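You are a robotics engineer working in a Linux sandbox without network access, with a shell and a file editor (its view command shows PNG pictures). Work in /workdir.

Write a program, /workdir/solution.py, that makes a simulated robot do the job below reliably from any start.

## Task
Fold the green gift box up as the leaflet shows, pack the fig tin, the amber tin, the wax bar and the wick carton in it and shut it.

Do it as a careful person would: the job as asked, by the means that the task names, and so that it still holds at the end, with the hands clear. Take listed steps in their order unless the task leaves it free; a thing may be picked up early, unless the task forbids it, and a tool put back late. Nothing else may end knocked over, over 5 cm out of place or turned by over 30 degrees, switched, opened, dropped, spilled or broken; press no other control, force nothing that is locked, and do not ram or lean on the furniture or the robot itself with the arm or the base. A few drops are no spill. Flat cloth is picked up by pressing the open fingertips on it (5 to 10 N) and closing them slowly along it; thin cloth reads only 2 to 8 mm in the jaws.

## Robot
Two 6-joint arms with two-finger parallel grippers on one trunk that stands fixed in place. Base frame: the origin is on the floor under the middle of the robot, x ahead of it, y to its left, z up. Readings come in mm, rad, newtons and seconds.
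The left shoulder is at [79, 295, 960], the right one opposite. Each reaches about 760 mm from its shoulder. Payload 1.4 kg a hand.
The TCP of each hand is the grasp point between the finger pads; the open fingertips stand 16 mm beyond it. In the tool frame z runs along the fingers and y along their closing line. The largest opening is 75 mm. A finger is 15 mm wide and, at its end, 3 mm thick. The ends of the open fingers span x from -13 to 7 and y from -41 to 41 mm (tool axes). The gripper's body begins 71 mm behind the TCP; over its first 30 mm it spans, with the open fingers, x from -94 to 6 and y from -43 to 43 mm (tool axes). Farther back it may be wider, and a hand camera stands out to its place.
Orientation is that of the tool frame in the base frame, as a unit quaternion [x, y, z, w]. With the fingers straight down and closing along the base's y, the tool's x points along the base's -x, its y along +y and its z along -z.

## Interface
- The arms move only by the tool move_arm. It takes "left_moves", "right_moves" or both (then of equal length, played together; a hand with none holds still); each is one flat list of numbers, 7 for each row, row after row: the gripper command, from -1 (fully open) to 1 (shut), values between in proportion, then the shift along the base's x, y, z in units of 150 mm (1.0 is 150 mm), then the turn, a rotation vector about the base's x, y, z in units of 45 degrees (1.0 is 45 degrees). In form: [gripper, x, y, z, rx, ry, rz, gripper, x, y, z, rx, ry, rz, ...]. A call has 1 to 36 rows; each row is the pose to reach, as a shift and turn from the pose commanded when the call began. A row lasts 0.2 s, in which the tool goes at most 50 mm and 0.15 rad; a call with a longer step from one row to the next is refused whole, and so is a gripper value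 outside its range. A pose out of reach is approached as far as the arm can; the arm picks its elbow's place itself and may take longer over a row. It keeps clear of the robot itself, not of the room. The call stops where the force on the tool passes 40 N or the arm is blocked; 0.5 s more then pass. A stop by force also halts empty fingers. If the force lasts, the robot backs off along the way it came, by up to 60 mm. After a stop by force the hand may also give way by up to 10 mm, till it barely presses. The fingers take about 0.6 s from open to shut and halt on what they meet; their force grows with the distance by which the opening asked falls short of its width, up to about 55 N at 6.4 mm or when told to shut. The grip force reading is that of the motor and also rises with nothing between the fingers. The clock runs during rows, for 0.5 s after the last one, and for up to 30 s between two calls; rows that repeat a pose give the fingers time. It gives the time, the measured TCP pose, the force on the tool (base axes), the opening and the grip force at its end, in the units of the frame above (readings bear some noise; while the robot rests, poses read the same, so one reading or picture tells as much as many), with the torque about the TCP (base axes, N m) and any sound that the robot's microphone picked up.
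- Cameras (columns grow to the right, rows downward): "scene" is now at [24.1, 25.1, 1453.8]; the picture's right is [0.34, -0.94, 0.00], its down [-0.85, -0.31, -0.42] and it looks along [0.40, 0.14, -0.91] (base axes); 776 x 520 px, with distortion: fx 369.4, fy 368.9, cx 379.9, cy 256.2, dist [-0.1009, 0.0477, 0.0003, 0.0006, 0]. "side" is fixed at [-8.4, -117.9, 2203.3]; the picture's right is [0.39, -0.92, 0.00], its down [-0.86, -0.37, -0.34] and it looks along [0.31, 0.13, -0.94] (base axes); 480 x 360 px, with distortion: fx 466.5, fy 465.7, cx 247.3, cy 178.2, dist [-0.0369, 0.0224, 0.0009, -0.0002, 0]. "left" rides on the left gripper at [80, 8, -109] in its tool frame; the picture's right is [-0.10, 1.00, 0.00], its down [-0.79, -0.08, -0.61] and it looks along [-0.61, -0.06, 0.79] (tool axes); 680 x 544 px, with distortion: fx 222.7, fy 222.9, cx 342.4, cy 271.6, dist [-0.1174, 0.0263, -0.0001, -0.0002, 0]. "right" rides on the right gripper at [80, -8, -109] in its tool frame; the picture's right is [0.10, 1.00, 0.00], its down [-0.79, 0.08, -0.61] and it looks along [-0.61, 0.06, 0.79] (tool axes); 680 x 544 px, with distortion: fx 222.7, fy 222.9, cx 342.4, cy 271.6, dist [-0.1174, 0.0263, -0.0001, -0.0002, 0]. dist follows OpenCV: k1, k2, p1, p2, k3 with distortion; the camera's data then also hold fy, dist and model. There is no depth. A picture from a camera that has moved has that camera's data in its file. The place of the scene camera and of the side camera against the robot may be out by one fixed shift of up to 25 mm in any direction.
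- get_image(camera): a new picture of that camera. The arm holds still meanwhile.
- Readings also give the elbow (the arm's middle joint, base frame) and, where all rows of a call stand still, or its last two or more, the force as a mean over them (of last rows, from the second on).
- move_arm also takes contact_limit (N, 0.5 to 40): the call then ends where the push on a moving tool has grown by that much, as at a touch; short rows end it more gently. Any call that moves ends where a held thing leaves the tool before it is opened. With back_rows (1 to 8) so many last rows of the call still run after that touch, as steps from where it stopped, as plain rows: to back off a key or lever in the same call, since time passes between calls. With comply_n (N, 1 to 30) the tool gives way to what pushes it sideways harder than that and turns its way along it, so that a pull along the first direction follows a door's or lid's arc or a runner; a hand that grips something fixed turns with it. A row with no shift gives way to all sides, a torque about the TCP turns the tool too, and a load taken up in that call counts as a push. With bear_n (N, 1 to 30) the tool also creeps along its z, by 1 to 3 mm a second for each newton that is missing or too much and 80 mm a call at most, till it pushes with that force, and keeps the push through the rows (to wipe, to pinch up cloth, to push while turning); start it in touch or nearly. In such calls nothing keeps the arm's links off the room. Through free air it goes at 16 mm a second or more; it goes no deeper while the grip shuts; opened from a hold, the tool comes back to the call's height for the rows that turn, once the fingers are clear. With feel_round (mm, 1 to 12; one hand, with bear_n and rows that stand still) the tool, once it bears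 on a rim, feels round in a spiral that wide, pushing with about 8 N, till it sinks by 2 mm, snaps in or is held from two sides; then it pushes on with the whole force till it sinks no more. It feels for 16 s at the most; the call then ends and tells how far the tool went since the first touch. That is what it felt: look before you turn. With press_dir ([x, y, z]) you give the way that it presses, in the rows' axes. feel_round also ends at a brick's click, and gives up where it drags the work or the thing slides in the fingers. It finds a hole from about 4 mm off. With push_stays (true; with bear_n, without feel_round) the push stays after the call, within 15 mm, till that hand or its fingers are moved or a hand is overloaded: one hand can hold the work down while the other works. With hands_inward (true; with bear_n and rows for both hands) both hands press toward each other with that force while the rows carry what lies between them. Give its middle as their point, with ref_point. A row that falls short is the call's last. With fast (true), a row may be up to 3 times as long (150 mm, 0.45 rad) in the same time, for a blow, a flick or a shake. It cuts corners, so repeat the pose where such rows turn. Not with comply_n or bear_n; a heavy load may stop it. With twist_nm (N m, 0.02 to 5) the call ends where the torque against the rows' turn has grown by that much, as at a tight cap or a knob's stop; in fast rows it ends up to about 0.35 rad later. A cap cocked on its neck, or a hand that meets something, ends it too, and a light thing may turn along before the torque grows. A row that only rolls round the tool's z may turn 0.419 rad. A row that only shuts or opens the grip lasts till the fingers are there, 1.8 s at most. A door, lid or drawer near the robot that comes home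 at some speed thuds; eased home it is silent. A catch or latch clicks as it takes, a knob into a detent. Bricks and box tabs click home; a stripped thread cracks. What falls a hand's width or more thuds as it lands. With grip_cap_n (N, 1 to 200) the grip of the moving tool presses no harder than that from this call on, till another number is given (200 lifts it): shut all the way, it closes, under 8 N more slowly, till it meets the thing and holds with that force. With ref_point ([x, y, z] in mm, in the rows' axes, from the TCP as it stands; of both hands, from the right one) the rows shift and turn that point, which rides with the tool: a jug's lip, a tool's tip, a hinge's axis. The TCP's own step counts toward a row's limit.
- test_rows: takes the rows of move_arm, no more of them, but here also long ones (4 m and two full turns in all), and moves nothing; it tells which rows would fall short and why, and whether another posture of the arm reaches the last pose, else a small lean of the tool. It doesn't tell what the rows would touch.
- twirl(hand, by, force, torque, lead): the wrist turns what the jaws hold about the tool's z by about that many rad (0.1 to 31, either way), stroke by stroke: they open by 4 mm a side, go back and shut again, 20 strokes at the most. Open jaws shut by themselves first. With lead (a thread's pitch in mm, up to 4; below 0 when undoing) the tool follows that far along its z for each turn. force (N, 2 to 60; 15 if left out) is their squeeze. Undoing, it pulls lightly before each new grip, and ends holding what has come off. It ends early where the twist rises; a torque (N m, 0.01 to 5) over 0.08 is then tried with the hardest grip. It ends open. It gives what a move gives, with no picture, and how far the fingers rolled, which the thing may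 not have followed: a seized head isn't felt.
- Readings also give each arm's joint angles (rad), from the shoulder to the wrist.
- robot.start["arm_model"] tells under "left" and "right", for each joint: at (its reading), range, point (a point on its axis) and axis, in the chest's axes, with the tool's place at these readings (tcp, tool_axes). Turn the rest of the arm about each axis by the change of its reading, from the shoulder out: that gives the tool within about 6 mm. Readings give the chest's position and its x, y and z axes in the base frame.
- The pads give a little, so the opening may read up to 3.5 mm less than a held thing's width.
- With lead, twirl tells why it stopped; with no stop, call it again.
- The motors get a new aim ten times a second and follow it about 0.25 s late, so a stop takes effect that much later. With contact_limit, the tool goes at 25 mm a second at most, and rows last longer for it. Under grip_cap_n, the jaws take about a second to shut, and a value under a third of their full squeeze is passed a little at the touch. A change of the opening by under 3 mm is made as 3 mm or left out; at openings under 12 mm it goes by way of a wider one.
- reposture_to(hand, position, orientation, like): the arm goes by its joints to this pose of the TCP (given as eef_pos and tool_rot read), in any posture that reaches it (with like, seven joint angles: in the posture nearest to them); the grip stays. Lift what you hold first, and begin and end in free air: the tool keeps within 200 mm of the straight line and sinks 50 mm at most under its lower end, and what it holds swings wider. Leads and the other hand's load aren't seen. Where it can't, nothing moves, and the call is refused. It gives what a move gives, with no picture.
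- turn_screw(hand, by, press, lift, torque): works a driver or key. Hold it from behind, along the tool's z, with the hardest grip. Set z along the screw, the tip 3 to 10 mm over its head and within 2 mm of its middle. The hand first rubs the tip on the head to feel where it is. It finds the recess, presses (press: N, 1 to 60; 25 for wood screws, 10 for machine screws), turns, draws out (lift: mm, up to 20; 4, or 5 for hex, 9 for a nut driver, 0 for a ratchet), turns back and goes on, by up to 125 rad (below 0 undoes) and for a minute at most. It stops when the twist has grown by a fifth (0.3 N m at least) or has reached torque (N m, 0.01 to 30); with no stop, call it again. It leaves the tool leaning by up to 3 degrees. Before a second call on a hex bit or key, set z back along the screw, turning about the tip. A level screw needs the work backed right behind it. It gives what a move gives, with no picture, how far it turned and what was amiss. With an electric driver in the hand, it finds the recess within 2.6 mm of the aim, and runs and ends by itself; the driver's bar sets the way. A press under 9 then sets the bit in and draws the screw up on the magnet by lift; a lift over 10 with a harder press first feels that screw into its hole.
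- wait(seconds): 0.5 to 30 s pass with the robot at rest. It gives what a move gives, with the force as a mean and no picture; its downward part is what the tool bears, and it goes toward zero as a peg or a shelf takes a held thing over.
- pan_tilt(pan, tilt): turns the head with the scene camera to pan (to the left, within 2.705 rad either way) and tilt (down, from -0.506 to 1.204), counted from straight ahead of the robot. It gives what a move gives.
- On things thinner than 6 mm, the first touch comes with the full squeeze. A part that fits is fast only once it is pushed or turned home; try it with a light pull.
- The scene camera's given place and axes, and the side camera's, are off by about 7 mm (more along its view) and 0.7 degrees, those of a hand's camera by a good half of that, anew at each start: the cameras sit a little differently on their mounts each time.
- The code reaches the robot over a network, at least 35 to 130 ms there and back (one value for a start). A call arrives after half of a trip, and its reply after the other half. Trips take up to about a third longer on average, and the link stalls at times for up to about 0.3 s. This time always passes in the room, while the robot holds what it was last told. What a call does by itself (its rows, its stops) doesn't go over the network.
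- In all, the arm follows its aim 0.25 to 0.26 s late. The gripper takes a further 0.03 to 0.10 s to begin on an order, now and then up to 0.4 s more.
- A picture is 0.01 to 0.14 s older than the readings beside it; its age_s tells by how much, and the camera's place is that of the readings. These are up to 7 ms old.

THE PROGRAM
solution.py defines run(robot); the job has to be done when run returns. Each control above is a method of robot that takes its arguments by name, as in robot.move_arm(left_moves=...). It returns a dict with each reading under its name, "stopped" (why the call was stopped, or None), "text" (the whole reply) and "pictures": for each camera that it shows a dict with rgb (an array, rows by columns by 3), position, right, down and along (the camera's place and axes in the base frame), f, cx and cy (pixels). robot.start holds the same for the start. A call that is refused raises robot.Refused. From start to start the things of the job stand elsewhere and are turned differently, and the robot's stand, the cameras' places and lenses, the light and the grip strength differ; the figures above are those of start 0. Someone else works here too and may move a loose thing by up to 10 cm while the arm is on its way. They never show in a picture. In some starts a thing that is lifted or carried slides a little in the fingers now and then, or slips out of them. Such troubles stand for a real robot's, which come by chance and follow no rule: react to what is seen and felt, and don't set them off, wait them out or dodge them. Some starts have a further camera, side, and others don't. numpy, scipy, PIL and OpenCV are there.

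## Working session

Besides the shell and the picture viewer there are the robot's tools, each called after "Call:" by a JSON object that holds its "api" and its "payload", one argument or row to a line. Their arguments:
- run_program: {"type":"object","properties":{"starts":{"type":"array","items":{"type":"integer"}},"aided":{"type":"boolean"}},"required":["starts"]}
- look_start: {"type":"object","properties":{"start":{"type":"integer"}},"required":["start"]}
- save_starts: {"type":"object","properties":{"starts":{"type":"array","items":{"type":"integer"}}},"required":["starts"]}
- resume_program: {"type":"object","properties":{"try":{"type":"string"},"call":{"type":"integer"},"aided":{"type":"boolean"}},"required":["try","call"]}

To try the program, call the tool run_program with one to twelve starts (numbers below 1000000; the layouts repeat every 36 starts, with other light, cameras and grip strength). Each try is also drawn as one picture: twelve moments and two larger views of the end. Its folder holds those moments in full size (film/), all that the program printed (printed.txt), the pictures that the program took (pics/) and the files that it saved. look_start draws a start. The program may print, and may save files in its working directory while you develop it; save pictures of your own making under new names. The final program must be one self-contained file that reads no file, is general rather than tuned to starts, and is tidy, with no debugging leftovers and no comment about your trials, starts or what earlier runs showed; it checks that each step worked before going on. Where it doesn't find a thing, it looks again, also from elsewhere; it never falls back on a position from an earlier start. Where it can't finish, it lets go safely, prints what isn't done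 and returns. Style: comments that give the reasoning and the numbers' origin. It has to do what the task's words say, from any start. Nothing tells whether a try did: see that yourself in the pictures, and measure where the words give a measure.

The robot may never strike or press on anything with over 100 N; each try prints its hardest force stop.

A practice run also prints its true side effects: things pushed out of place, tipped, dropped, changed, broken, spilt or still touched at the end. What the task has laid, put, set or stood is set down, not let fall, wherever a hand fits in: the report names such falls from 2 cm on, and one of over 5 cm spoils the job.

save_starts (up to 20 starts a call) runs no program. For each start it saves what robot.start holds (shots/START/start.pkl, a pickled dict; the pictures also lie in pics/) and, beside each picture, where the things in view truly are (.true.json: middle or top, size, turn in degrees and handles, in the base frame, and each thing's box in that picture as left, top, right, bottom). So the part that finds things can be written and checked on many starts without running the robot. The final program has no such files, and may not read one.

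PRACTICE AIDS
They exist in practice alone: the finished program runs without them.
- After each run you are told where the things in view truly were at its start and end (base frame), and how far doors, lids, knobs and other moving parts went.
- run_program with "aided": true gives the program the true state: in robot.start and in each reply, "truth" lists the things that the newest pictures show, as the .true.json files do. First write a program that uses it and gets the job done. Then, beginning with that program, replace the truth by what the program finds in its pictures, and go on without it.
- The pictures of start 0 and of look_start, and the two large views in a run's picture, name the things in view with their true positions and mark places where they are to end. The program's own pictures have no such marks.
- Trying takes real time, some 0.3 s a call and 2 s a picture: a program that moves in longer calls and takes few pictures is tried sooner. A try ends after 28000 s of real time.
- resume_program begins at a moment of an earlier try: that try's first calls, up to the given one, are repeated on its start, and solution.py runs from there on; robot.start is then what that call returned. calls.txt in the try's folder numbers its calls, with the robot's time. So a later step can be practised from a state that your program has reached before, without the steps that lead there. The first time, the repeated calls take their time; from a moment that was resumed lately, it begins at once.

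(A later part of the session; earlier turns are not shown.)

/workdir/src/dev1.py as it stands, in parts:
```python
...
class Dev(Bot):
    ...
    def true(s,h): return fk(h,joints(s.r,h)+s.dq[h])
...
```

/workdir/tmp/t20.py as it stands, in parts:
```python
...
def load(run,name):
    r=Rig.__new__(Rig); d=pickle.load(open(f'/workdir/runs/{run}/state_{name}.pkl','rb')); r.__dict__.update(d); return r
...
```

Call:
{"api": "run_program", "payload": {
  "starts": [0,1,2,6,7,8,9,10],
  "aided": true
}}

```text
start 0: the program ran to its end; ended at 819 s after 416 calls; force stops 0; side effects: none; picture: runs/109_start0/film.png
truly, at the start (base frame, mm): green gift box middle [463.0, 64.0, 741.0], turned -139.0 degrees; fig tin middle [475.0, -266.0, 749.0], turned -104.0 degrees; green gift box inside top [464.0, 63.0, 742.0], turned -139.0 degrees; amber tin middle [344.0, -116.0, 749.0], turned 149.0 degrees; wax bar middle [602.0, 284.0, 749.0], turned -70.0 degrees; wick carton middle [424.0, 386.0, 749.0], turned 168.0 degrees; green gift box inner wall middle [370.0, 174.0, 741.0], turned to -0.0 degrees (shut 90.0, open 0.0); green gift box wall top middle [387.0, 153.0, 741.0], turned to -0.0 degrees (shut 90.0, open 0.0); green gift box front wall middle [405.0, 133.0, 741.0], turned to -0.0 degrees (shut 90.0, open 0.0); green gift box right front ear middle [320.0, 63.0, 741.0], turned to -0.0 degrees (shut 90.0, open 0.0); green gift box left front ear middle [488.0, 206.0, 741.0], turned to -0.0 degrees (shut 90.0, open 0.0); green gift box right side middle [379.0, -7.0, 741.0], turned to -0.0 degrees (shut 90.0, open 0.0); green gift box left side middle [548.0, 136.0, 741.0], turned to -0.0 degrees (shut 90.0, open 0.0); kettle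 switch middle [557.0, -737.0, 838.0], turned to 0.0 degrees (shut 0.0, open 14.0); green gift box back wall middle [522.0, -4.0, 741.0], turned to -0.0 degrees (shut 90.0, open 0.0); kettle lid middle [655.0, -685.0, 1015.0], turned to -0.0 degrees (shut 0.0, open 82.0)
truly, at the end (base frame, mm): green gift box middle [321.0, 53.0, 741.0], turned -173.0 degrees; fig tin middle [277.0, 74.0, 752.0], turned -138.0 degrees; green gift box inside top [322.0, 52.0, 742.0], turned -173.0 degrees; amber tin middle [283.0, 21.0, 752.0], turned 168.0 degrees; wax bar middle [369.0, 61.0, 751.0], turned -82.0 degrees; wick carton middle [328.0, 54.0, 751.0], turned 97.0 degrees; green gift box wall top middle [313.0, 116.0, 790.0], turned to 89.5 degrees (shut 90.0, open 0.0); green gift box left front ear middle [370.0, 123.0, 766.0], turned to 89.6 degrees (shut 90.0, open 0.0); green gift box front wall middle [313.0, 119.0, 766.0], turned to 89.4 degrees (shut 90.0, open 0.0); green gift box inner wall middle [314.0, 113.0, 766.0], turned to 89.6 degrees (shut 90.0, open 0.0); green gift box lid flap middle [314.0, 109.0, 765.0], turned to 85.3 degrees (shut 90.0, open 0.0); green gift box right front ear middle [257.0, 108.0, 765.0], turned to 89.6 degrees (shut 90.0, open 0.0); green gift box left side middle [407.0, 64.0, 766.0], turned to 89.6 degrees (shut 90.0, open 0.0); green gift box left lid wing middle [402.0, 60.0, 769.0], turned to 96.3 degrees (shut 90.0, open 0.0); green gift box lid middle [322.0, 47.0, 787.0], turned to 94.5 degrees (shut 90.0, open 0.0); green gift box right lid wing middle [242.0, 39.0, 769.0], turned to 94.8 degrees (shut 90.0, open 0.0)
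truly, parts that move: green gift box inner wall turns from 90 (shut) to 0 (open) degrees: -0 at the start, -0 to 99.9 on the way, 89.6 at the end; green gift box wall top turns from 90 (shut) to 0 (open) degrees: -0 at the start, -0 to 98.9 on the way, 89.5 at the end; green gift box front wall turns from 90 (shut) to 0 (open) degrees: -0 at the start, -0 to 90.6 on the way, 89.4 at the end; green gift box right front ear turns from 90 (shut) to 0 (open) degrees: -0 at the start, -64 to 172 on the way, 89.6 at the end; green gift box left front ear turns from 90 (shut) to 0 (open) degrees: -0 at the start, -73.6 to 172 on the way, 89.6 at the end; green gift box right side turns from 90 (shut) to 0 (open) degrees: -0 at the start, -0 to 157.5 on the way, 90.9 at the end; green gift box left side turns from 90 (shut) to 0 (open) degrees: -0 at the start, -0 to 160.4 on the way, 89.6 at the end; kettle switch turns from 0 (shut) to 14 (open) degrees: 0 at the start, 0 to 0 on the way, 0 at the end
pack the amber tin: the amber tin is not between the fingers

start 1: the program ran to its end; ended at 824 s after 451 calls; force stops 0; side effects: none; picture: runs/109_start1/film.png
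truly, at the start (base frame, mm): green gift box middle [501.0, 145.0, 741.0], turned 93.0 degrees; fig tin middle [377.0, -121.0, 749.0], turned 73.0 degrees; green gift box inside top [499.0, 145.0, 742.0], turned 93.0 degrees; amber tin middle [640.0, -79.0, 749.0], turned 173.0 degrees; wax bar middle [594.0, 451.0, 749.0], turned 24.0 degrees; wick carton middle [465.0, 368.0, 749.0], turned -61.0 degrees; green gift box left lid wing middle [327.0, 36.0, 741.0], turned to 0.0 degrees (shut 90.0, open 0.0); slat twenty-nine of the second blind middle [262.0, 755.0, 989.0], turned to 0.0 degrees (shut -45.0, open 35.0); slat thirty of the second blind middle [262.0, 755.0, 944.0], turned to 0.0 degrees (shut -45.0, open 35.0); slat twenty-eight of the second blind middle [262.0, 755.0, 1035.0], turned to 0.0 degrees (shut -45.0, open 35.0); slat thirty-one of the second blind middle [262.0, 755.0, 899.0], turned to 0.0 degrees (shut -45.0, open 35.0); green gift box left back ear middle [417.0, 31.0, 741.0], turned to 0.0 degrees (shut 90.0, open 0.0); green gift box lid flap middle [244.0, 133.0, 741.0], turned to -0.0 degrees (shut 90.0, open 0.0); slat twenty-seven of the second blind middle [262.0, 755.0, 1080.0], turned to 0.0 degrees (shut -45.0, open 35.0); green gift box lid middle [325.0, 137.0, 741.0], turned to -0.0 degrees (shut 90.0, open 0.0); slat thirty-two of the second blind middle [262.0, 755.0, 854.0], turned to 0.0 degrees (shut -45.0, open 35.0)
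truly, at the end (base frame, mm): green gift box middle [370.0, 51.0, 741.0], turned -170.0 degrees; fig tin middle [323.0, 73.0, 752.0], turned 125.0 degrees; green gift box inside top [370.0, 49.0, 742.0], turned -170.0 degrees; amber tin middle [332.0, 12.0, 752.0], turned 148.0 degrees; wax bar middle [418.0, 62.0, 751.0], turned -80.0 degrees; wick carton middle [377.0, 52.0, 751.0], turned -80.0 degrees; green gift box wall top middle [359.0, 113.0, 790.0], turned to 87.5 degrees (shut 90.0, open 0.0); green gift box front wall middle [359.0, 115.0, 766.0], turned to 89.4 degrees (shut 90.0, open 0.0); green gift box inner wall middle [360.0, 109.0, 766.0], turned to 91.7 degrees (shut 90.0, open 0.0); green gift box left front ear middle [415.0, 122.0, 766.0], turned to 89.6 degrees (shut 90.0, open 0.0); green gift box lid flap middle [360.0, 105.0, 765.0], turned to 85.2 degrees (shut 90.0, open 0.0); green gift box right front ear middle [303.0, 102.0, 766.0], turned to 89.6 degrees (shut 90.0, open 0.0); green gift box lid middle [371.0, 44.0, 787.0], turned to 94.6 degrees (shut 90.0, open 0.0); green gift box right back ear middle [322.0, -21.0, 765.0], turned to 91.0 degrees (shut 90.0, open 0.0); green gift box left lid wing middle [450.0, 61.0, 769.0], turned to 96.1 degrees (shut 90.0, open 0.0); green gift box left side middle [455.0, 66.0, 766.0], turned to 89.6 degrees (shut 90.0, open 0.0)
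truly, parts that move: green gift box left lid wing turns from 90 (shut) to 0 (open) degrees: 0 at the start, 0 to 172 on the way, 96.1 at the end; slat twenty-nine of the second blind turns from -45 (shut) to 35 (open) degrees: 0 at the start, 0 to 0 on the way, 0 at the end; slat thirty of the second blind turns from -45 (shut) to 35 (open) degrees: 0 at the start, 0 to 0 on the way, 0 at the end; slat twenty-eight of the second blind turns from -45 (shut) to 35 (open) degrees: 0 at the start, 0 to 0 on the way, 0 at the end; slat thirty-one of the second blind turns from -45 (shut) to 35 (open) degrees: 0 at the start, 0 to 0 on the way, 0 at the end; green gift box left back ear turns from 90 (shut) to 0 (open) degrees: 0 at the start, -75.1 to 169.4 on the way, 91 at the end; green gift box lid flap turns from 90 (shut) to 0 (open) degrees: -0 at the start, -0 to 109.6 on the way, 85.2 at the end; slat twenty-seven of the second blind turns from -45 (shut) to 35 (open) degrees: 0 at the start, 0 to 0 on the way, 0 at the end
pack the wax bar: the left arm is too short

start 2: the program ran to its end; ended at 728 s after 387 calls; force stops 0; side effects: none; picture: runs/109_start2/film.png
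truly, at the start (base frame, mm): green gift box middle [454.0, -44.0, 741.0], turned -71.0 degrees; fig tin middle [352.0, -303.0, 749.0], turned -64.0 degrees; green gift box inside top [456.0, -43.0, 742.0], turned -71.0 degrees; amber tin middle [723.0, -170.0, 749.0], turned -81.0 degrees; wax bar middle [444.0, 307.0, 749.0], turned 156.0 degrees; wick carton middle [388.0, 174.0, 749.0], turned -46.0 degrees; green gift box right front ear middle [404.0, -179.0, 741.0], turned to -0.0 degrees (shut 90.0, open 0.0); green gift box inner wall middle [319.0, -91.0, 741.0], turned to -0.0 degrees (shut 90.0, open 0.0); green gift box wall top middle [344.0, -83.0, 741.0], turned to -0.0 degrees (shut 90.0, open 0.0); green gift box front wall middle [369.0, -74.0, 741.0], turned to -0.0 degrees (shut 90.0, open 0.0); green gift box right side middle [491.0, -148.0, 741.0], turned to -0.0 degrees (shut 90.0, open 0.0); green gift box left front ear middle [331.0, 30.0, 741.0], turned to -0.0 degrees (shut 90.0, open 0.0); green gift box left side middle [418.0, 60.0, 741.0], turned to -0.0 degrees (shut 90.0, open 0.0); green gift box right back ear middle [575.0, -119.0, 741.0], turned to 0.0 degrees (shut 90.0, open 0.0); green gift box back wall middle [539.0, -14.0, 741.0], turned to -0.0 degrees (shut 90.0, open 0.0); green gift box left back ear middle [502.0, 90.0, 741.0], turned to 0.0 degrees (shut 90.0, open 0.0)
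truly, at the end (base frame, mm): green gift box middle [366.0, 15.0, 741.0], turned -178.0 degrees; fig tin middle [323.0, 42.0, 752.0], turned 26.0 degrees; green gift box inside top [366.0, 13.0, 742.0], turned -178.0 degrees; amber tin middle [325.0, -16.0, 752.0], turned -6.0 degrees; wax bar middle [416.0, 15.0, 751.0], turned 90.0 degrees; wick carton middle [372.0, 12.0, 751.0], turned -87.0 degrees; green gift box wall top middle [364.0, 78.0, 790.0], turned to 89.2 degrees (shut 90.0, open 0.0); green gift box front wall middle [364.0, 80.0, 766.0], turned to 89.4 degrees (shut 90.0, open 0.0); green gift box inner wall middle [364.0, 74.0, 766.0], turned to 90.0 degrees (shut 90.0, open 0.0); green gift box lid flap middle [365.0, 70.0, 769.0], turned to 86.7 degrees (shut 90.0, open 0.0); green gift box left front ear middle [422.0, 79.0, 766.0], turned to 89.6 degrees (shut 90.0, open 0.0); green gift box right front ear middle [307.0, 76.0, 766.0], turned to 89.6 degrees (shut 90.0, open 0.0); green gift box back wall middle [368.0, -52.0, 766.0], turned to 87.5 degrees (shut 90.0, open 0.0); green gift box right back ear middle [309.0, -50.0, 766.0], turned to 89.4 degrees (shut 90.0, open 0.0); green gift box left back ear middle [428.0, -46.0, 766.0], turned to 89.4 degrees (shut 90.0, open 0.0); green gift box lid middle [367.0, 8.0, 789.0], turned to 93.0 degrees (shut 90.0, open 0.0)
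truly, parts that move: green gift box right front ear turns from 90 (shut) to 0 (open) degrees: -0 at the start, -25 to 166.5 on the way, 89.6 at the end; green gift box inner wall turns from 90 (shut) to 0 (open) degrees: -0 at the start, -0 to 107.5 on the way, 90 at the end; green gift box wall top turns from 90 (shut) to 0 (open) degrees: -0 at the start, -0 to 99.8 on the way, 89.2 at the end; green gift box front wall turns from 90 (shut) to 0 (open) degrees: -0 at the start, -0.5 to 90.5 on the way, 89.4 at the end; green gift box right side turns from 90 (shut) to 0 (open) degrees: -0 at the start, -0 to 146.7 on the way, 89.4 at the end; green gift box left front ear turns from 90 (shut) to 0 (open) degrees: -0 at the start, -72.3 to 172 on the way, 89.6 at the end; green gift box left side turns from 90 (shut) to 0 (open) degrees: -0 at the start, -0 to 160.1 on the way, 89.4 at the end; green gift box right back ear turns from 90 (shut) to 0 (open) degrees: 0 at the start, -24.9 to 172 on the way, 89.4 at the end
fold the right side: the box is not as expected

start 6: the program ran to its end; ended at 1101 s after 527 calls; force stops 0; side effects: none; picture: runs/109_start6/film.png
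truly, at the start (base frame, mm): green gift box middle [452.0, 56.0, 741.0], turned -96.0 degrees; fig tin middle [293.0, -136.0, 749.0], turned -91.0 degrees; green gift box inside top [453.0, 56.0, 742.0], turned -96.0 degrees; amber tin middle [443.0, -251.0, 749.0], turned -137.0 degrees; wax bar middle [427.0, 352.0, 749.0], turned -59.0 degrees; wick carton middle [290.0, 281.0, 749.0], turned 99.0 degrees; green gift box left front ear middle [372.0, 175.0, 741.0], turned to -0.0 degrees (shut 90.0, open 0.0); green gift box right front ear middle [349.0, -44.0, 741.0], turned to -0.0 degrees (shut 90.0, open 0.0); green gift box left side middle [463.0, 166.0, 741.0], turned to -0.0 degrees (shut 90.0, open 0.0); green gift box right side middle [440.0, -54.0, 741.0], turned to -0.0 degrees (shut 90.0, open 0.0); green gift box front wall middle [362.0, 65.0, 741.0], turned to -0.0 degrees (shut 90.0, open 0.0); green gift box wall top middle [335.0, 68.0, 741.0], turned to -0.0 degrees (shut 90.0, open 0.0); green gift box inner wall middle [309.0, 71.0, 741.0], turned to -0.0 degrees (shut 90.0, open 0.0); green gift box left back ear middle [552.0, 156.0, 741.0], turned to 0.0 degrees (shut 90.0, open 0.0); green gift box right back ear middle [529.0, -63.0, 741.0], turned to 0.0 degrees (shut 90.0, open 0.0); green gift box back wall middle [541.0, 47.0, 741.0], turned to -0.0 degrees (shut 90.0, open 0.0)
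truly, at the end (base frame, mm): green gift box middle [320.0, 46.0, 741.0], turned -175.0 degrees; fig tin middle [275.0, 72.0, 752.0], turned -133.0 degrees; green gift box inside top [320.0, 45.0, 742.0], turned -175.0 degrees; amber tin middle [279.0, 11.0, 752.0], turned -129.0 degrees; wax bar middle [368.0, 52.0, 751.0], turned -84.0 degrees; wick carton middle [258.0, 361.0, 749.0], turned -118.0 degrees; green gift box lid flap middle [339.0, -184.0, 821.0], turned to 55.2 degrees (shut 90.0, open 0.0); green gift box lid middle [334.0, -122.0, 780.0], turned to 0.1 degrees (shut 90.0, open 0.0); green gift box left lid wing middle [413.0, -112.0, 798.0], turned to 96.3 degrees (shut 90.0, open 0.0); green gift box wall top middle [315.0, 109.0, 790.0], turned to 88.6 degrees (shut 90.0, open 0.0); green gift box right lid wing middle [253.0, -125.0, 798.0], turned to 94.9 degrees (shut 90.0, open 0.0); green gift box left front ear middle [372.0, 114.0, 766.0], turned to 89.6 degrees (shut 90.0, open 0.0); green gift box front wall middle [315.0, 112.0, 766.0], turned to 89.4 degrees (shut 90.0, open 0.0); green gift box inner wall middle [315.0, 106.0, 766.0], turned to 90.5 degrees (shut 90.0, open 0.0); green gift box right front ear middle [258.0, 104.0, 766.0], turned to 89.6 degrees (shut 90.0, open 0.0); green gift box left side middle [406.0, 53.0, 766.0], turned to 89.1 degrees (shut 90.0, open 0.0)
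truly, parts that move: green gift box left front ear turns from 90 (shut) to 0 (open) degrees: -0 at the start, -35.8 to 172 on the way, 89.6 at the end; green gift box right front ear turns from 90 (shut) to 0 (open) degrees: -0 at the start, -67.2 to 172 on the way, 89.6 at the end; green gift box left side turns from 90 (shut) to 0 (open) degrees: -0 at the start, -0 to 150.4 on the way, 89.1 at the end; green gift box right side turns from 90 (shut) to 0 (open) degrees: -0 at the start, -0 to 159.2 on the way, 89.1 at the end; green gift box front wall turns from 90 (shut) to 0 (open) degrees: -0 at the start, -0 to 90.7 on the way, 89.4 at the end; green gift box wall top turns from 90 (shut) to 0 (open) degrees: -0 at the start, -0 to 98.8 on the way, 88.6 at the end; green gift box inner wall turns from 90 (shut) to 0 (open) degrees: -0 at the start, -0 to 106.5 on the way, 90.5 at the end; green gift box left back ear turns from 90 (shut) to 0 (open) degrees: 0 at the start, -35.8 to 169.5 on the way, 90.4 at the end
pack the wax bar: the box is not as expected
pack the wax bar: the box is not as expected
pack the wax bar: the box is not as expected
pack the wax bar: the box is not as expected
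pack the wick carton: the box is not as expected
pack the wick carton: the box is not as expected
pack the wick carton: the box is not as expected
pack the wick carton: the box is not as expected
pack the wick carton: the box is not as expected
pack the wick carton: the box is not as expected
pack the wick carton: the box is not as expected
pack the wick carton: the box is not as expected

start 7: the program ran to its end; ended at 762 s after 396 calls; force stops 0; side effects: none; picture: runs/109_start7/film.png
truly, at the start (base frame, mm): green gift box middle [319.0, 57.0, 741.0], turned -84.0 degrees; fig tin middle [292.0, -195.0, 749.0], turned 154.0 degrees; green gift box inside top [321.0, 57.0, 742.0], turned -84.0 degrees; amber tin middle [441.0, -216.0, 749.0], turned 28.0 degrees; wax bar middle [503.0, 298.0, 749.0], turned 22.0 degrees; wick carton middle [368.0, 387.0, 749.0], turned 40.0 degrees; green gift box right front ear middle [238.0, -62.0, 741.0], turned to -0.0 degrees (shut 90.0, open 0.0); green gift box left side middle [308.0, 167.0, 741.0], turned to 0.0 degrees (shut 90.0, open 0.0); green gift box right side middle [330.0, -53.0, 741.0], turned to 0.0 degrees (shut 90.0, open 0.0); green gift box left back ear middle [397.0, 176.0, 741.0], turned to 0.0 degrees (shut 90.0, open 0.0); green gift box front wall middle [230.0, 48.0, 741.0], turned to -0.0 degrees (shut 90.0, open 0.0); green gift box wall top middle [203.0, 46.0, 741.0], turned to -0.0 degrees (shut 90.0, open 0.0); green gift box left front ear middle [217.0, 158.0, 741.0], turned to -0.0 degrees (shut 90.0, open 0.0); green gift box inner wall middle [176.0, 43.0, 741.0], turned to -0.0 degrees (shut 90.0, open 0.0); green gift box right back ear middle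 [419.0, -44.0, 741.0], turned to 0.0 degrees (shut 90.0, open 0.0); green gift box back wall middle [409.0, 66.0, 741.0], turned to -0.0 degrees (shut 90.0, open 0.0)
truly, at the end (base frame, mm): green gift box middle [318.0, 50.0, 741.0], turned -177.0 degrees; fig tin middle [275.0, 71.0, 752.0], turned 87.0 degrees; green gift box inside top [318.0, 49.0, 742.0], turned -177.0 degrees; amber tin middle [277.0, 14.0, 752.0], turned 14.0 degrees; wax bar middle [366.0, 52.0, 751.0], turned -87.0 degrees; wick carton middle [324.0, 50.0, 751.0], turned -87.0 degrees; green gift box wall top middle [314.0, 113.0, 790.0], turned to 89.2 degrees (shut 90.0, open 0.0); green gift box left front ear middle [371.0, 116.0, 766.0], turned to 89.6 degrees (shut 90.0, open 0.0); green gift box front wall middle [314.0, 116.0, 766.0], turned to 89.4 degrees (shut 90.0, open 0.0); green gift box inner wall middle [314.0, 110.0, 766.0], turned to 89.9 degrees (shut 90.0, open 0.0); green gift box lid flap middle [315.0, 106.0, 766.0], turned to 85.7 degrees (shut 90.0, open 0.0); green gift box lid middle [318.0, 44.0, 788.0], turned to 94.1 degrees (shut 90.0, open 0.0); green gift box left side middle [404.0, 55.0, 766.0], turned to 89.6 degrees (shut 90.0, open 0.0); green gift box left lid wing middle [398.0, 51.0, 769.0], turned to 95.3 degrees (shut 90.0, open 0.0); green gift box back wall middle [321.0, -16.0, 766.0], turned to 87.7 degrees (shut 90.0, open 0.0); green gift box left back ear middle [381.0, -8.0, 766.0], turned to 91.4 degrees (shut 90.0, open 0.0)
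truly, parts that move: green gift box right front ear turns from 90 (shut) to 0 (open) degrees: -0 at the start, -72.4 to 172 on the way, 89.6 at the end; green gift box left side turns from 90 (shut) to 0 (open) degrees: 0 at the start, 0 to 161.6 on the way, 89.6 at the end; green gift box right side turns from 90 (shut) to 0 (open) degrees: 0 at the start, 0 to 160.1 on the way, 89.6 at the end; green gift box left back ear turns from 90 (shut) to 0 (open) degrees: 0 at the start, -78 to 172 on the way, 91.4 at the end; green gift box front wall turns from 90 (shut) to 0 (open) degrees: -0 at the start, -0 to 90.6 on the way, 89.4 at the end; green gift box wall top turns from 90 (shut) to 0 (open) degrees: -0 at the start, -0 to 98.6 on the way, 89.2 at the end; green gift box left front ear turns from 90 (shut) to 0 (open) degrees: -0 at the start, -77.9 to 172 on the way, 89.6 at the end; green gift box inner wall turns from 90 (shut) to 0 (open) degrees: -0 at the start, -0 to 102 on the way, 89.9 at the end

start 8: the program ran to its end; ended at 917 s after 459 calls; force stops 0; side effects: none; picture: runs/109_start8/film.png
truly, at the start (base frame, mm): green gift box middle [397.0, -114.0, 741.0], turned -101.0 degrees; fig tin middle [461.0, -307.0, 749.0], turned 156.0 degrees; green gift box inside top [399.0, -115.0, 742.0], turned -101.0 degrees; amber tin middle [269.0, -334.0, 749.0], turned 68.0 degrees; wax bar middle [468.0, 130.0, 749.0], turned 54.0 degrees; wick carton middle [256.0, 108.0, 749.0], turned 127.0 degrees; slat thirty of the second blind middle [112.0, 555.0, 944.0], turned to 0.0 degrees (shut -45.0, open 35.0); green gift box right front ear middle [286.0, -205.0, 741.0], turned to -0.0 degrees (shut 90.0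, open 0.0); slat twenty-nine of the second blind middle [112.0, 555.0, 989.0], turned to 0.0 degrees (shut -45.0, open 35.0); slat thirty-one of the second blind middle [112.0, 555.0, 899.0], turned to 0.0 degrees (shut -45.0, open 35.0); slat twenty-eight of the second blind middle [112.0, 555.0, 1035.0], turned to 0.0 degrees (shut -45.0, open 35.0); green gift box right side middle [376.0, -223.0, 741.0], turned to -0.0 degrees (shut 90.0, open 0.0); slat thirty-two of the second blind middle [112.0, 555.0, 854.0], turned to 0.0 degrees (shut -45.0, open 35.0); slat twenty-seven of the second blind middle [112.0, 555.0, 1080.0], turned to 0.0 degrees (shut -45.0, open 35.0); slat thirty-three of the second blind middle [112.0, 555.0, 809.0], turned to 0.0 degrees (shut -45.0, open 35.0); green gift box front wall middle [309.0, -97.0, 741.0], turned to -0.0 degrees (shut 90.0, open 0.0)
truly, at the end (base frame, mm): green gift box middle [357.0, 21.0, 741.0], turned -178.0 degrees; fig tin middle [315.0, 47.0, 752.0], turned 140.0 degrees; green gift box inside top [357.0, 19.0, 742.0], turned -178.0 degrees; amber tin middle [318.0, -10.0, 752.0], turned 80.0 degrees; wax bar middle [405.0, 23.0, 751.0], turned -89.0 degrees; wick carton middle [362.0, 20.0, 751.0], turned 92.0 degrees; green gift box wall top middle [355.0, 84.0, 790.0], turned to 88.5 degrees (shut 90.0, open 0.0); green gift box front wall middle [354.0, 87.0, 766.0], turned to 89.4 degrees (shut 90.0, open 0.0); green gift box inner wall middle [355.0, 80.0, 766.0], turned to 90.6 degrees (shut 90.0, open 0.0); green gift box lid flap middle [355.0, 77.0, 766.0], turned to 85.7 degrees (shut 90.0, open 0.0); green gift box left front ear middle [412.0, 86.0, 766.0], turned to 89.6 degrees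 (shut 90.0, open 0.0); green gift box right front ear middle [298.0, 82.0, 765.0], turned to 89.6 degrees (shut 90.0, open 0.0); green gift box back wall middle [359.0, -46.0, 766.0], turned to 87.6 degrees (shut 90.0, open 0.0); green gift box right back ear middle [300.0, -44.0, 765.0], turned to 90.1 degrees (shut 90.0, open 0.0); green gift box left back ear middle [418.0, -40.0, 766.0], turned to 89.7 degrees (shut 90.0, open 0.0); green gift box lid middle [357.0, 15.0, 788.0], turned to 94.1 degrees (shut 90.0, open 0.0)
truly, parts that move: slat thirty of the second blind turns from -45 (shut) to 35 (open) degrees: 0 at the start, 0 to 0 on the way, 0 at the end; green gift box right front ear turns from 90 (shut) to 0 (open) degrees: -0 at the start, -75.2 to 172 on the way, 89.6 at the end; slat twenty-nine of the second blind turns from -45 (shut) to 35 (open) degrees: 0 at the start, 0 to 0 on the way, 0 at the end; slat thirty-one of the second blind turns from -45 (shut) to 35 (open) degrees: 0 at the start, 0 to 0 on the way, 0 at the end; slat twenty-eight of the second blind turns from -45 (shut) to 35 (open) degrees: 0 at the start, 0 to 0 on the way, 0 at the end; green gift box right side turns from 90 (shut) to 0 (open) degrees: -0 at the start, -0 to 160.8 on the way, 91.5 at the end; slat thirty-two of the second blind turns from -45 (shut) to 35 (open) degrees: 0 at the start, 0 to 0 on the way, 0 at the end; slat twenty-seven of the second blind turns from -45 (shut) to 35 (open) degrees: 0 at the start, 0 to 0 on the way, 0 at the end
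pack the fig tin: the box is not as expected
pack the fig tin: the box is not as expected

start 9: the program ran to its end; ended at 946 s after 501 calls; force stops 0; side effects: none; picture: runs/109_start9/film.png
truly, at the start (base frame, mm): green gift box middle [320.0, -16.0, 741.0], turned -79.0 degrees; fig tin middle [387.0, -310.0, 749.0], turned 8.0 degrees; green gift box inside top [322.0, -16.0, 742.0], turned -79.0 degrees; amber tin middle [301.0, -214.0, 749.0], turned -139.0 degrees; wax bar middle [429.0, 226.0, 749.0], turned -132.0 degrees; wick carton middle [262.0, 250.0, 749.0], turned -155.0 degrees; green gift box right side middle [341.0, -125.0, 741.0], turned to 0.0 degrees (shut 90.0, open 0.0); green gift box left side middle [300.0, 93.0, 741.0], turned to -0.0 degrees (shut 90.0, open 0.0); green gift box right front ear middle [250.0, -142.0, 741.0], turned to -0.0 degrees (shut 90.0, open 0.0); green gift box left back ear middle [388.0, 109.0, 741.0], turned to 0.0 degrees (shut 90.0, open 0.0); green gift box left front ear middle [209.0, 75.0, 741.0], turned to -0.0 degrees (shut 90.0, open 0.0); green gift box front wall middle [232.0, -33.0, 741.0], turned to -0.0 degrees (shut 90.0, open 0.0); green gift box right back ear middle [428.0, -108.0, 741.0], turned to 0.0 degrees (shut 90.0, open 0.0); green gift box wall top middle [205.0, -38.0, 741.0], turned to -0.0 degrees (shut 90.0, open 0.0); green gift box inner wall middle [179.0, -43.0, 741.0], turned to -0.0 degrees (shut 90.0, open 0.0); green gift box back wall middle [409.0, 0.0, 741.0], turned to -0.0 degrees (shut 90.0, open 0.0)
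truly, at the end (base frame, mm): green gift box middle [365.0, 2.0, 741.0], turned 179.0 degrees; fig tin middle [326.0, 25.0, 752.0], turned -8.0 degrees; green gift box inside top [365.0, 0.0, 742.0], turned 179.0 degrees; amber tin middle [323.0, -34.0, 752.0], turned -59.0 degrees; wax bar middle [415.0, -2.0, 751.0], turned -92.0 degrees; wick carton middle [372.0, 0.0, 751.0], turned -91.0 degrees; green gift box wall top middle [366.0, 65.0, 790.0], turned to 87.6 degrees (shut 90.0, open 0.0); green gift box front wall middle [366.0, 68.0, 766.0], turned to 89.4 degrees (shut 90.0, open 0.0); green gift box inner wall middle [366.0, 61.0, 766.0], turned to 91.5 degrees (shut 90.0, open 0.0); green gift box lid flap middle [366.0, 57.0, 765.0], turned to 85.3 degrees (shut 90.0, open 0.0); green gift box left front ear middle [423.0, 64.0, 766.0], turned to 89.6 degrees (shut 90.0, open 0.0); green gift box right front ear middle [309.0, 66.0, 765.0], turned to 89.6 degrees (shut 90.0, open 0.0); green gift box back wall middle [364.0, -65.0, 766.0], turned to 87.6 degrees (shut 90.0, open 0.0); green gift box right back ear middle [305.0, -60.0, 765.0], turned to 90.1 degrees (shut 90.0, open 0.0); green gift box left back ear middle [424.0, -62.0, 765.0], turned to 89.9 degrees (shut 90.0, open 0.0); green gift box lid middle [365.0, -4.0, 787.0], turned to 94.5 degrees (shut 90.0, open 0.0)
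truly, parts that move: green gift box right side turns from 90 (shut) to 0 (open) degrees: 0 at the start, 0 to 161.2 on the way, 90.6 at the end; green gift box left side turns from 90 (shut) to 0 (open) degrees: -0 at the start, -0 to 160.2 on the way, 89.6 at the end; green gift box right front ear turns from 90 (shut) to 0 (open) degrees: -0 at the start, -76.1 to 172 on the way, 89.6 at the end; green gift box left back ear turns from 90 (shut) to 0 (open) degrees: 0 at the start, -72.6 to 172 on the way, 89.9 at the end; green gift box left front ear turns from 90 (shut) to 0 (open) degrees: -0 at the start, -72.7 to 171.9 on the way, 89.6 at the end; green gift box front wall turns from 90 (shut) to 0 (open) degrees: -0 at the start, -0 to 90.6 on the way, 89.4 at the end; green gift box right back ear turns from 90 (shut) to 0 (open) degrees: 0 at the start, -76.1 to 169.8 on the way, 90.1 at the end; green gift box wall top turns from 90 (shut) to 0 (open) degrees: -0 at the start, -0 to 99.6 on the way, 87.6 at the end

start 10: the program ran to its end; ended at 171 s after 96 calls; force stops 0; side effects: gift amber on the floor; gift amber was dropped, not set down; amber tin was let fall 69 cm into its place; picture: runs/109_start10/film.png
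truly, at the start (base frame, mm): green gift box middle [457.0, 58.0, 741.0], turned -80.0 degrees; fig tin middle [488.0, -224.0, 749.0], turned 65.0 degrees; green gift box inside top [459.0, 58.0, 742.0], turned -80.0 degrees; amber tin middle [647.0, -113.0, 749.0], turned 134.0 degrees; wax bar middle [417.0, 336.0, 749.0], turned -176.0 degrees; wick carton middle [320.0, 345.0, 749.0], turned -124.0 degrees; green gift box left front ear middle [347.0, 149.0, 741.0], turned to -0.0 degrees (shut 90.0, open 0.0); green gift box inner wall middle [316.0, 31.0, 741.0], turned to -0.0 degrees (shut 90.0, open 0.0); green gift box wall top middle [342.0, 36.0, 741.0], turned to -0.0 degrees (shut 90.0, open 0.0); green gift box left side middle [437.0, 166.0, 741.0], turned to -0.0 degrees (shut 90.0, open 0.0); green gift box front wall middle [369.0, 41.0, 741.0], turned to -0.0 degrees (shut 90.0, open 0.0); green gift box left back ear middle [525.0, 182.0, 741.0], turned to 0.0 degrees (shut 90.0, open 0.0); green gift box right front ear middle [387.0, -68.0, 741.0], turned to -0.0 degrees (shut 90.0, open 0.0); green gift box back wall middle [546.0, 74.0, 741.0], turned to -0.0 degrees (shut 90.0, open 0.0); kettle switch middle [558.0, -687.0, 838.0], turned to 0.0 degrees (shut 0.0, open 14.0); green gift box right side middle [477.0, -51.0, 741.0], turned to -0.0 degrees (shut 90.0, open 0.0)
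truly, at the end (base frame, mm): green gift box middle [457.0, 60.0, 741.0], turned -80.0 degrees; fig tin middle [543.0, -297.0, 749.0], turned -10.0 degrees; green gift box inside top [458.0, 60.0, 743.0], turned -80.0 degrees; amber tin middle [609.0, -345.0, 9.0], turned 57.0 degrees; wax bar middle [417.0, 336.0, 749.0], turned -176.0 degrees; wick carton middle [320.0, 345.0, 749.0], turned -124.0 degrees; green gift box left front ear middle [353.0, 146.0, 765.0], turned to -33.5 degrees (shut 90.0, open 0.0); green gift box left side middle [442.0, 145.0, 766.0], turned to 88.2 degrees (shut 90.0, open 0.0); green gift box left back ear middle [523.0, 175.0, 765.0], turned to -33.5 degrees (shut 90.0, open 0.0); green gift box front wall middle [368.0, 44.0, 741.0], turned to 0.0 degrees (shut 90.0, open 0.0); green gift box right front ear middle [386.0, -65.0, 741.0], turned to 0.1 degrees (shut 90.0, open 0.0); green gift box wall top middle [342.0, 39.0, 741.0], turned to 0.0 degrees (shut 90.0, open 0.0); green gift box inner wall middle [315.0, 35.0, 741.0], turned to -0.0 degrees (shut 90.0, open 0.0); green gift box back wall middle [545.0, 76.0, 741.0], turned to -0.0 degrees (shut 90.0, open 0.0); green gift box right side middle [476.0, -49.0, 741.0], turned to 0.0 degrees (shut 90.0, open 0.0); green gift box left lid wing middle [615.0, 190.0, 741.0], turned to 0.0 degrees (shut 90.0, open 0.0)
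truly, parts that move: green gift box left front ear turns from 90 (shut) to 0 (open) degrees: -0 at the start, -69.2 to 0.1 on the way, -33.5 at the end; green gift box inner wall turns from 90 (shut) to 0 (open) degrees: -0 at the start, -0 to -0 on the way, -0 at the end; green gift box wall top turns from 90 (shut) to 0 (open) degrees: -0 at the start, -0 to -0 on the way, 0 at the end; green gift box left side turns from 90 (shut) to 0 (open) degrees: -0 at the start, -0 to 159.8 on the way, 88.2 at the end; green gift box front wall turns from 90 (shut) to 0 (open) degrees: -0 at the start, -0 to -0 on the way, 0 at the end; green gift box left back ear turns from 90 (shut) to 0 (open) degrees: 0 at the start, -69.1 to 0 on the way, -33.5 at the end; green gift box right front ear turns from 90 (shut) to 0 (open) degrees: -0 at the start, -0 to 0.1 on the way, 0.1 at the end; green gift box back wall turns from 90 (shut) to 0 (open) degrees: -0 at the start, -0.1 to -0 on the way, -0 at the end
```

```bash
cd /workdir; ./R 109
```

```text
== runs/109_start0 END OK
TRY fold the right side 1 call 59; BLOCKED the amber tin is not between the fingers; TRY pack the amber tin 1 call 329; TRY pack the wax bar 1 call 353; 
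FINAL iw=90 wt=90 fw=89 bw=88 lw=96 rw=95 l=94 f=85 [-26 -41 11] [27 -42 11] [-2 49 10] [-0 7 10] calls 416 1381s
== runs/109_start1 END OK
TRY crease the right wing 1 call 312; TRY pack the amber tin 1 call 350; BLOCKED the left arm is too short; TRY pack the wax bar 1 call 377; TRY pack the wax bar 2 call 388; 
FINAL lw=96 f=85 l=95 bw=88 rw=98 fw=89 wt=88 iw=92 [-30 -42 11] [32 -44 11] [-2 49 10] [0 7 10] calls 451 1383s
== runs/109_start10 END Unfinished the amber tin is not to be seen
FINAL lfe=-34 iw=-0 wt=0 fw=0 lbe=-34 bw=-0 lw=0 l=0 f=0 rw=0 [23 -367 8] [79 -425 -732] [9 279 8] [-85 304 8] calls 96 237s
== runs/109_start2 END OK
BLOCKED the box is not as expected; TRY fold the right side 1 call 28; TRY pack the amber tin 1 call 311; 
FINAL iw=90 wt=89 fw=89 bw=88 lw=96 l=93 f=87 rw=95 [-28 -42 11] [30 -42 11] [2 50 10] [3 6 10] calls 387 1292s
== runs/109_start6 END Unfinished could not pack the wick carton
BLOCKED the box is not as expected; TRY pack the wax bar 1 call 346; BLOCKED the box is not as expected; TRY pack the wax bar 2 call 362; BLOCKED the box is not as expected; TRY pack the wax bar 3 call 378; BLOCKED the box is not as expected; TRY pack the wax bar 4 call 394; BLOCKED the box is not as expected; TRY pack the wick carton 1 call 421; BLOCKED the box is not as expected; TRY pack the wick carton 2 call 436
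FINAL fw=89 wt=89 iw=90 bw=20 lw=96 l=0 rw=95 f=55 [-30 -43 11] [31 -44 11] [-2 48 10] [-319 -34 8] calls 527 1706s
== runs/109_start7 END OK
TRY fold the left back ear 1 call 108; TRY pack the fig tin 1 call 308; 
FINAL fw=89 wt=89 iw=90 bw=88 rw=94 lw=95 l=94 f=86 [-23 -42 11] [34 -43 11] [1 48 10] [0 6 10] calls 396 1291s
== runs/109_start8 END OK
TRY fold and lock the front wall 1 call 221; BLOCKED the box is not as expected; TRY pack the fig tin 1 call 355; BLOCKED the box is not as expected; TRY pack the fig tin 2 call 371; 
FINAL fw=89 wt=88 iw=91 bw=88 lw=95 l=94 rw=95 f=86 [-27 -41 11] [30 -40 11] [-0 48 10] [1 5 10] calls 459 1632s
== runs/109_start9 END OK
TRY fold and lock the front wall 1 call 213; TRY fold and lock the front wall 2 call 254; TRY pack the amber tin 1 call 414; TRY pack the wick carton 1 call 450; 
FINAL fw=89 wt=88 iw=92 bw=88 rw=94 lw=95 l=94 f=85 [-22 -39 11] [37 -41 11] [3 50 10] [2 7 10] calls 501 1697s
```

```bash
cd /workdir && grep PLAN runs/109_start10/log.txt | cut -c1-60; ./T 109_start10 "TRY put the amber tin aside 0" "END" 16 140; python - <<'E'
import json,glob
d=json.load(open(glob.glob('/workdir/shots/10/pics/*scene*.true.json')[0])); d=d['things'] if isinstance(d,dict) else d
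print([ (t['name'],t.get('centre') or t.get('top'),t['size']) for t in d if 'box' not in t['name'] and 'slat' not in t['name']][:14])
E
sed -n '/^def locate_table/,/^def [a-z]*_[a-su-z]/p' new/b_wfind.py; for s in 0 1 2 6 7 8 9; do grep PLAN runs/109_start$s/log.txt | cut -c1-30; done
```

```text
PLAN [276 -572] [676 292 2] ('left', ('left', 0, 0), ('left'
   sight 95 amber tin 0.00 
   sight 95 amber tin 0.00 
   sight 95 amber tin 0.00 
   sight 95 amber tin 0.00 
   sight 95 amber tin 0.00 
   sight 95 amber tin 0.00 
   sight 95 amber tin 0.00 
   sight 95 amber tin 0.00 
   sight 95 amber tin 0.00 
   sight 95 amber tin 0.00 
   sight 95 amber tin 0.00 
   sight 95 amber tin 0.00 
   sight 95 amber tin 0.00 
   sight 95 amber tin 0.44 [381 -475 47] off [-224 -146] z 9.0 tilt 0
   sight 95 amber tin 0.00 
END Unfinished the amber tin is not to be seen
def locate_table(view, inside):
    """The table's near right corner: where a rectangle of its size has the most contrast along its edges."""
    level = plan_view(view, np.log(view.rgb.mean(-1) + 5))
    m, n = TABLE_SIZE // CELL
    rise = [np.nan_to_num(np.roll(level, -1, axis) - np.roll(level, 1, axis)) for axis in (0, 1)]
    across, along = (cv2.GaussianBlur(cv2.boxFilter(np.clip(r, -0.15, 0.15), -1, size, anchor=(0, 0), normalize=False), (3, 3), 0)
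                     for r, size in zip(rise, ((n, 1), (1, m))))
    score = across[:-m, :-n] - across[m:, :-n] + along[:-m, :-n] - 0.5 * along[:-m, n:]
    corners = PLAN[:-m, :-n, :2]
    for point in inside:
        score[((corners > point) | (corners + TABLE_SIZE < point)).any(-1)] = -np.inf
    return corners[np.unravel_index(score.argmax(), score.shape)]


def patches(view, name):
    """Outlines (pixels) of the patches that have a thing's hue, cut at several strengths of colour."""
    _, hue, spread, chroma = GOODS[name]
    r, g, b = np.moveaxis(cv2.GaussianBlur(view.rgb, (0, 0), 0.7) / (view.rgb.mean(-1, keepdims=True) + 5), -1, 0)
    colour = (r - g + 1j * ((r + g) / 2 - b)) * np.exp(-1j * np.radians(hue))
    for share in (0.25, 0.4, 0.55, 0.7):
        mask = ((np.abs(np.angle(colour, True)) < spread) & (np.abs(colour) > share * chroma)).astype(np.uint8)
        mask = cv2.morphologyEx(cv2.morphologyEx(mask, cv2.MORPH_CLOSE, np.ones((3, 3))), cv2.MORPH_OPEN, np.ones((4, 4)))
        for outline in cv2.findContours(mask, cv2.RETR_EXTERNAL, cv2.CHAIN_APPROX_NONE)[0]:
            if len(outline) > 30:
                yield outline[:, 0].astype(np.float32)


def hull(view, corners):
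    px = view.project(corners)
    return px[cv2.convexHull(px.astype(np.float32), returnPoints=False)[:, 0]]


def fit_solid(view, outline, corners, start, sd):
PLAN [272 -340] [664 216 0] ('
PLAN [340 -316] [724 252 -2] (
PLAN [272 -452] [652 120 -4] (
PLAN [236 -364] [640 200 -2] (
PLAN [196 -368] [596 192 -4] (
PLAN [196 -508] [556 44 -4] ('
PLAN [188 -388] [516 180 -4] (Traceback (most recent call last):
  File "<stdin>", line 3, in <module>
KeyError: 'size'
```

```bash
cd /workdir && grep -n "^CELL\|^PLAN\|def plan_view" -A3 new/b_wfind.py | head -30; ls runs/109_start10/pics | head -4; python - <<'E'
import json,glob
d=json.load(open(glob.glob('/workdir/shots/10/pics/*scene*.true.json')[0])); d=d['things'] if isinstance(d,dict) else d
print([t for t in d if 'box' not in t['name'] and 'slat' not in t['name']][4:8])
E
```

```text
4:CELL = 4
5:PLAN = np.stack(np.meshgrid(np.arange(0, 1000.0, CELL), np.arange(-640, 800.0, CELL), TABLE, indexing="ij"), -1)[:, :, 0]
6-TABLE_SIZE = np.array([584, 944])
7-
8-# The leaflet is an A3 sheet that leans back. Its frame: origin at the right end of its foot, y along
--
32:def plan_view(view, image):
33-    """A one-channel image of a view, laid on the table; nan where the table is out of sight."""
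34-    px = view.project(PLAN).astype(np.float32)
35-    # The top of the arms' plate reaches to x = 170 at z = 855.
000_left.json
000_left.png
000_right.json
000_right.png
[{'name': 'kettle switch', 'centre': [558.0, -687.0, 838.0], 'handles': [[553.0, -690.0, 842.0]], 'moves': 'turns', 'axis': [0.5, -0.87, 0.0], 'pivot': [592.0, -668.0, 838.0], 'now': 0.0, 'shut_open': [0.0, 14.0]}]
```

View /workdir/runs/109_start10/pics/001_scene.png

```text
The path /workdir/runs/109_start10/pics/001_scene.png does not exist. Please provide a valid path.
```

```bash
cd /workdir && ls runs/109_start10/pics | grep scene.png | head -3; cp runs/109_start10/pics/$(ls runs/109_start10/pics | grep scene.png | sed -n 2p) tmp/a.png; sed -n 8,60p new/b_wfind.py
```

```text
000_scene.png
004_scene.png
060_scene.png
# The leaflet is an A3 sheet that leans back. Its frame: origin at the right end of its foot, y along
# the foot. The lower six of its green drawings, measured on it: middle, width and height.
SHEET_SIZE, SHEET = (420, 297), np.array([Y, ry(30) @ Z])
DRAWINGS = [(np.array([s, t]) + np.array([(-1, -1), (1, -1), (1, 1), (-1, 1)]) * (w / 2, h / 2)) @ SHEET for s, t, w, h in (
    (108, 43, 85, 66), (306, 45, 85, 56), (58, 136, 66, 42), (160, 136, 52, 50), (258, 125, 46, 46), (352, 131, 56, 42))]


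def brick(length, width, height):
    return np.array(list(product((-0.5, 0.5), repeat=3))) * (length, width, height)


def drum(width, height):
    return np.array([width / 2 * heading(a) + z * Z for a in range(0, 360, 15) for z in (-height / 2, height / 2)])


# name: corners round its middle, hue (degrees from red toward yellow), how far that may be out, chroma
GOODS = {
    "fig tin": (drum(49, 19), -23, 26, 0.3),
    "amber tin": (drum(49, 19), 54, 12, 0.8),
    "wax bar": (brick(70, 36, 18), 76, 24, 0.17),
    "wick carton": (brick(88, 30, 18), 26, 15, 0.7),
}


def plan_view(view, image):
    """A one-channel image of a view, laid on the table; nan where the table is out of sight."""
    px = view.project(PLAN).astype(np.float32)
    # The top of the arms' plate reaches to x = 170 at z = 855.
    over_plate = view.t[0] + (PLAN[..., 0] - view.t[0]) * (view.t[2] - 855) / (view.t[2] - TABLE) < 182
    hidden = ~view.shows(PLAN) | over_plate & (view.t[0] < 170)
    return np.where(hidden, np.nan, cv2.remap(image, px[..., 0], px[..., 1], cv2.INTER_LINEAR))


def greenness(view):
    """In plan: 1 on green, -1 on what is light and not green, 0 where a dark hand may hide something."""
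    r, g, _ = np.moveaxis(view.rgb, -1, 0)
    green = (g - r) / (g + r + 10) > 0.09
    return np.nan_to_num(plan_view(view, np.where(green, 1, -1.0 * (g > 0.45 * view.light)).astype(np.float32)))


def cast(view, polygons, pose, corner, size):
    """The cells, counted from a corner, that polygons at a pose (x, y, yaw) cover as seen from the view."""
    cells = np.zeros(size, np.float32)
    for polygon in polygons:
        p = polygon @ rz(pose[2]).T + (*pose[:2], TABLE)
        p = view.t + (p - view.t) * ((TABLE - view.t[2]) / (p[:, 2:] - view.t[2]))
        cv2.fillPoly(cells, [np.round(16 * (p[:, 1::-1] - corner[::-1]) / CELL).astype(np.int32)], 1, shift=4)
    return cells


def locate(view, green, polygons, guess, yaws, half=110):
    """The pose (x, y, yaw) at which polygons best cover the green and have none round them, and the
    share of their area that is then seen to be green. The guess only sets the perspective."""
```

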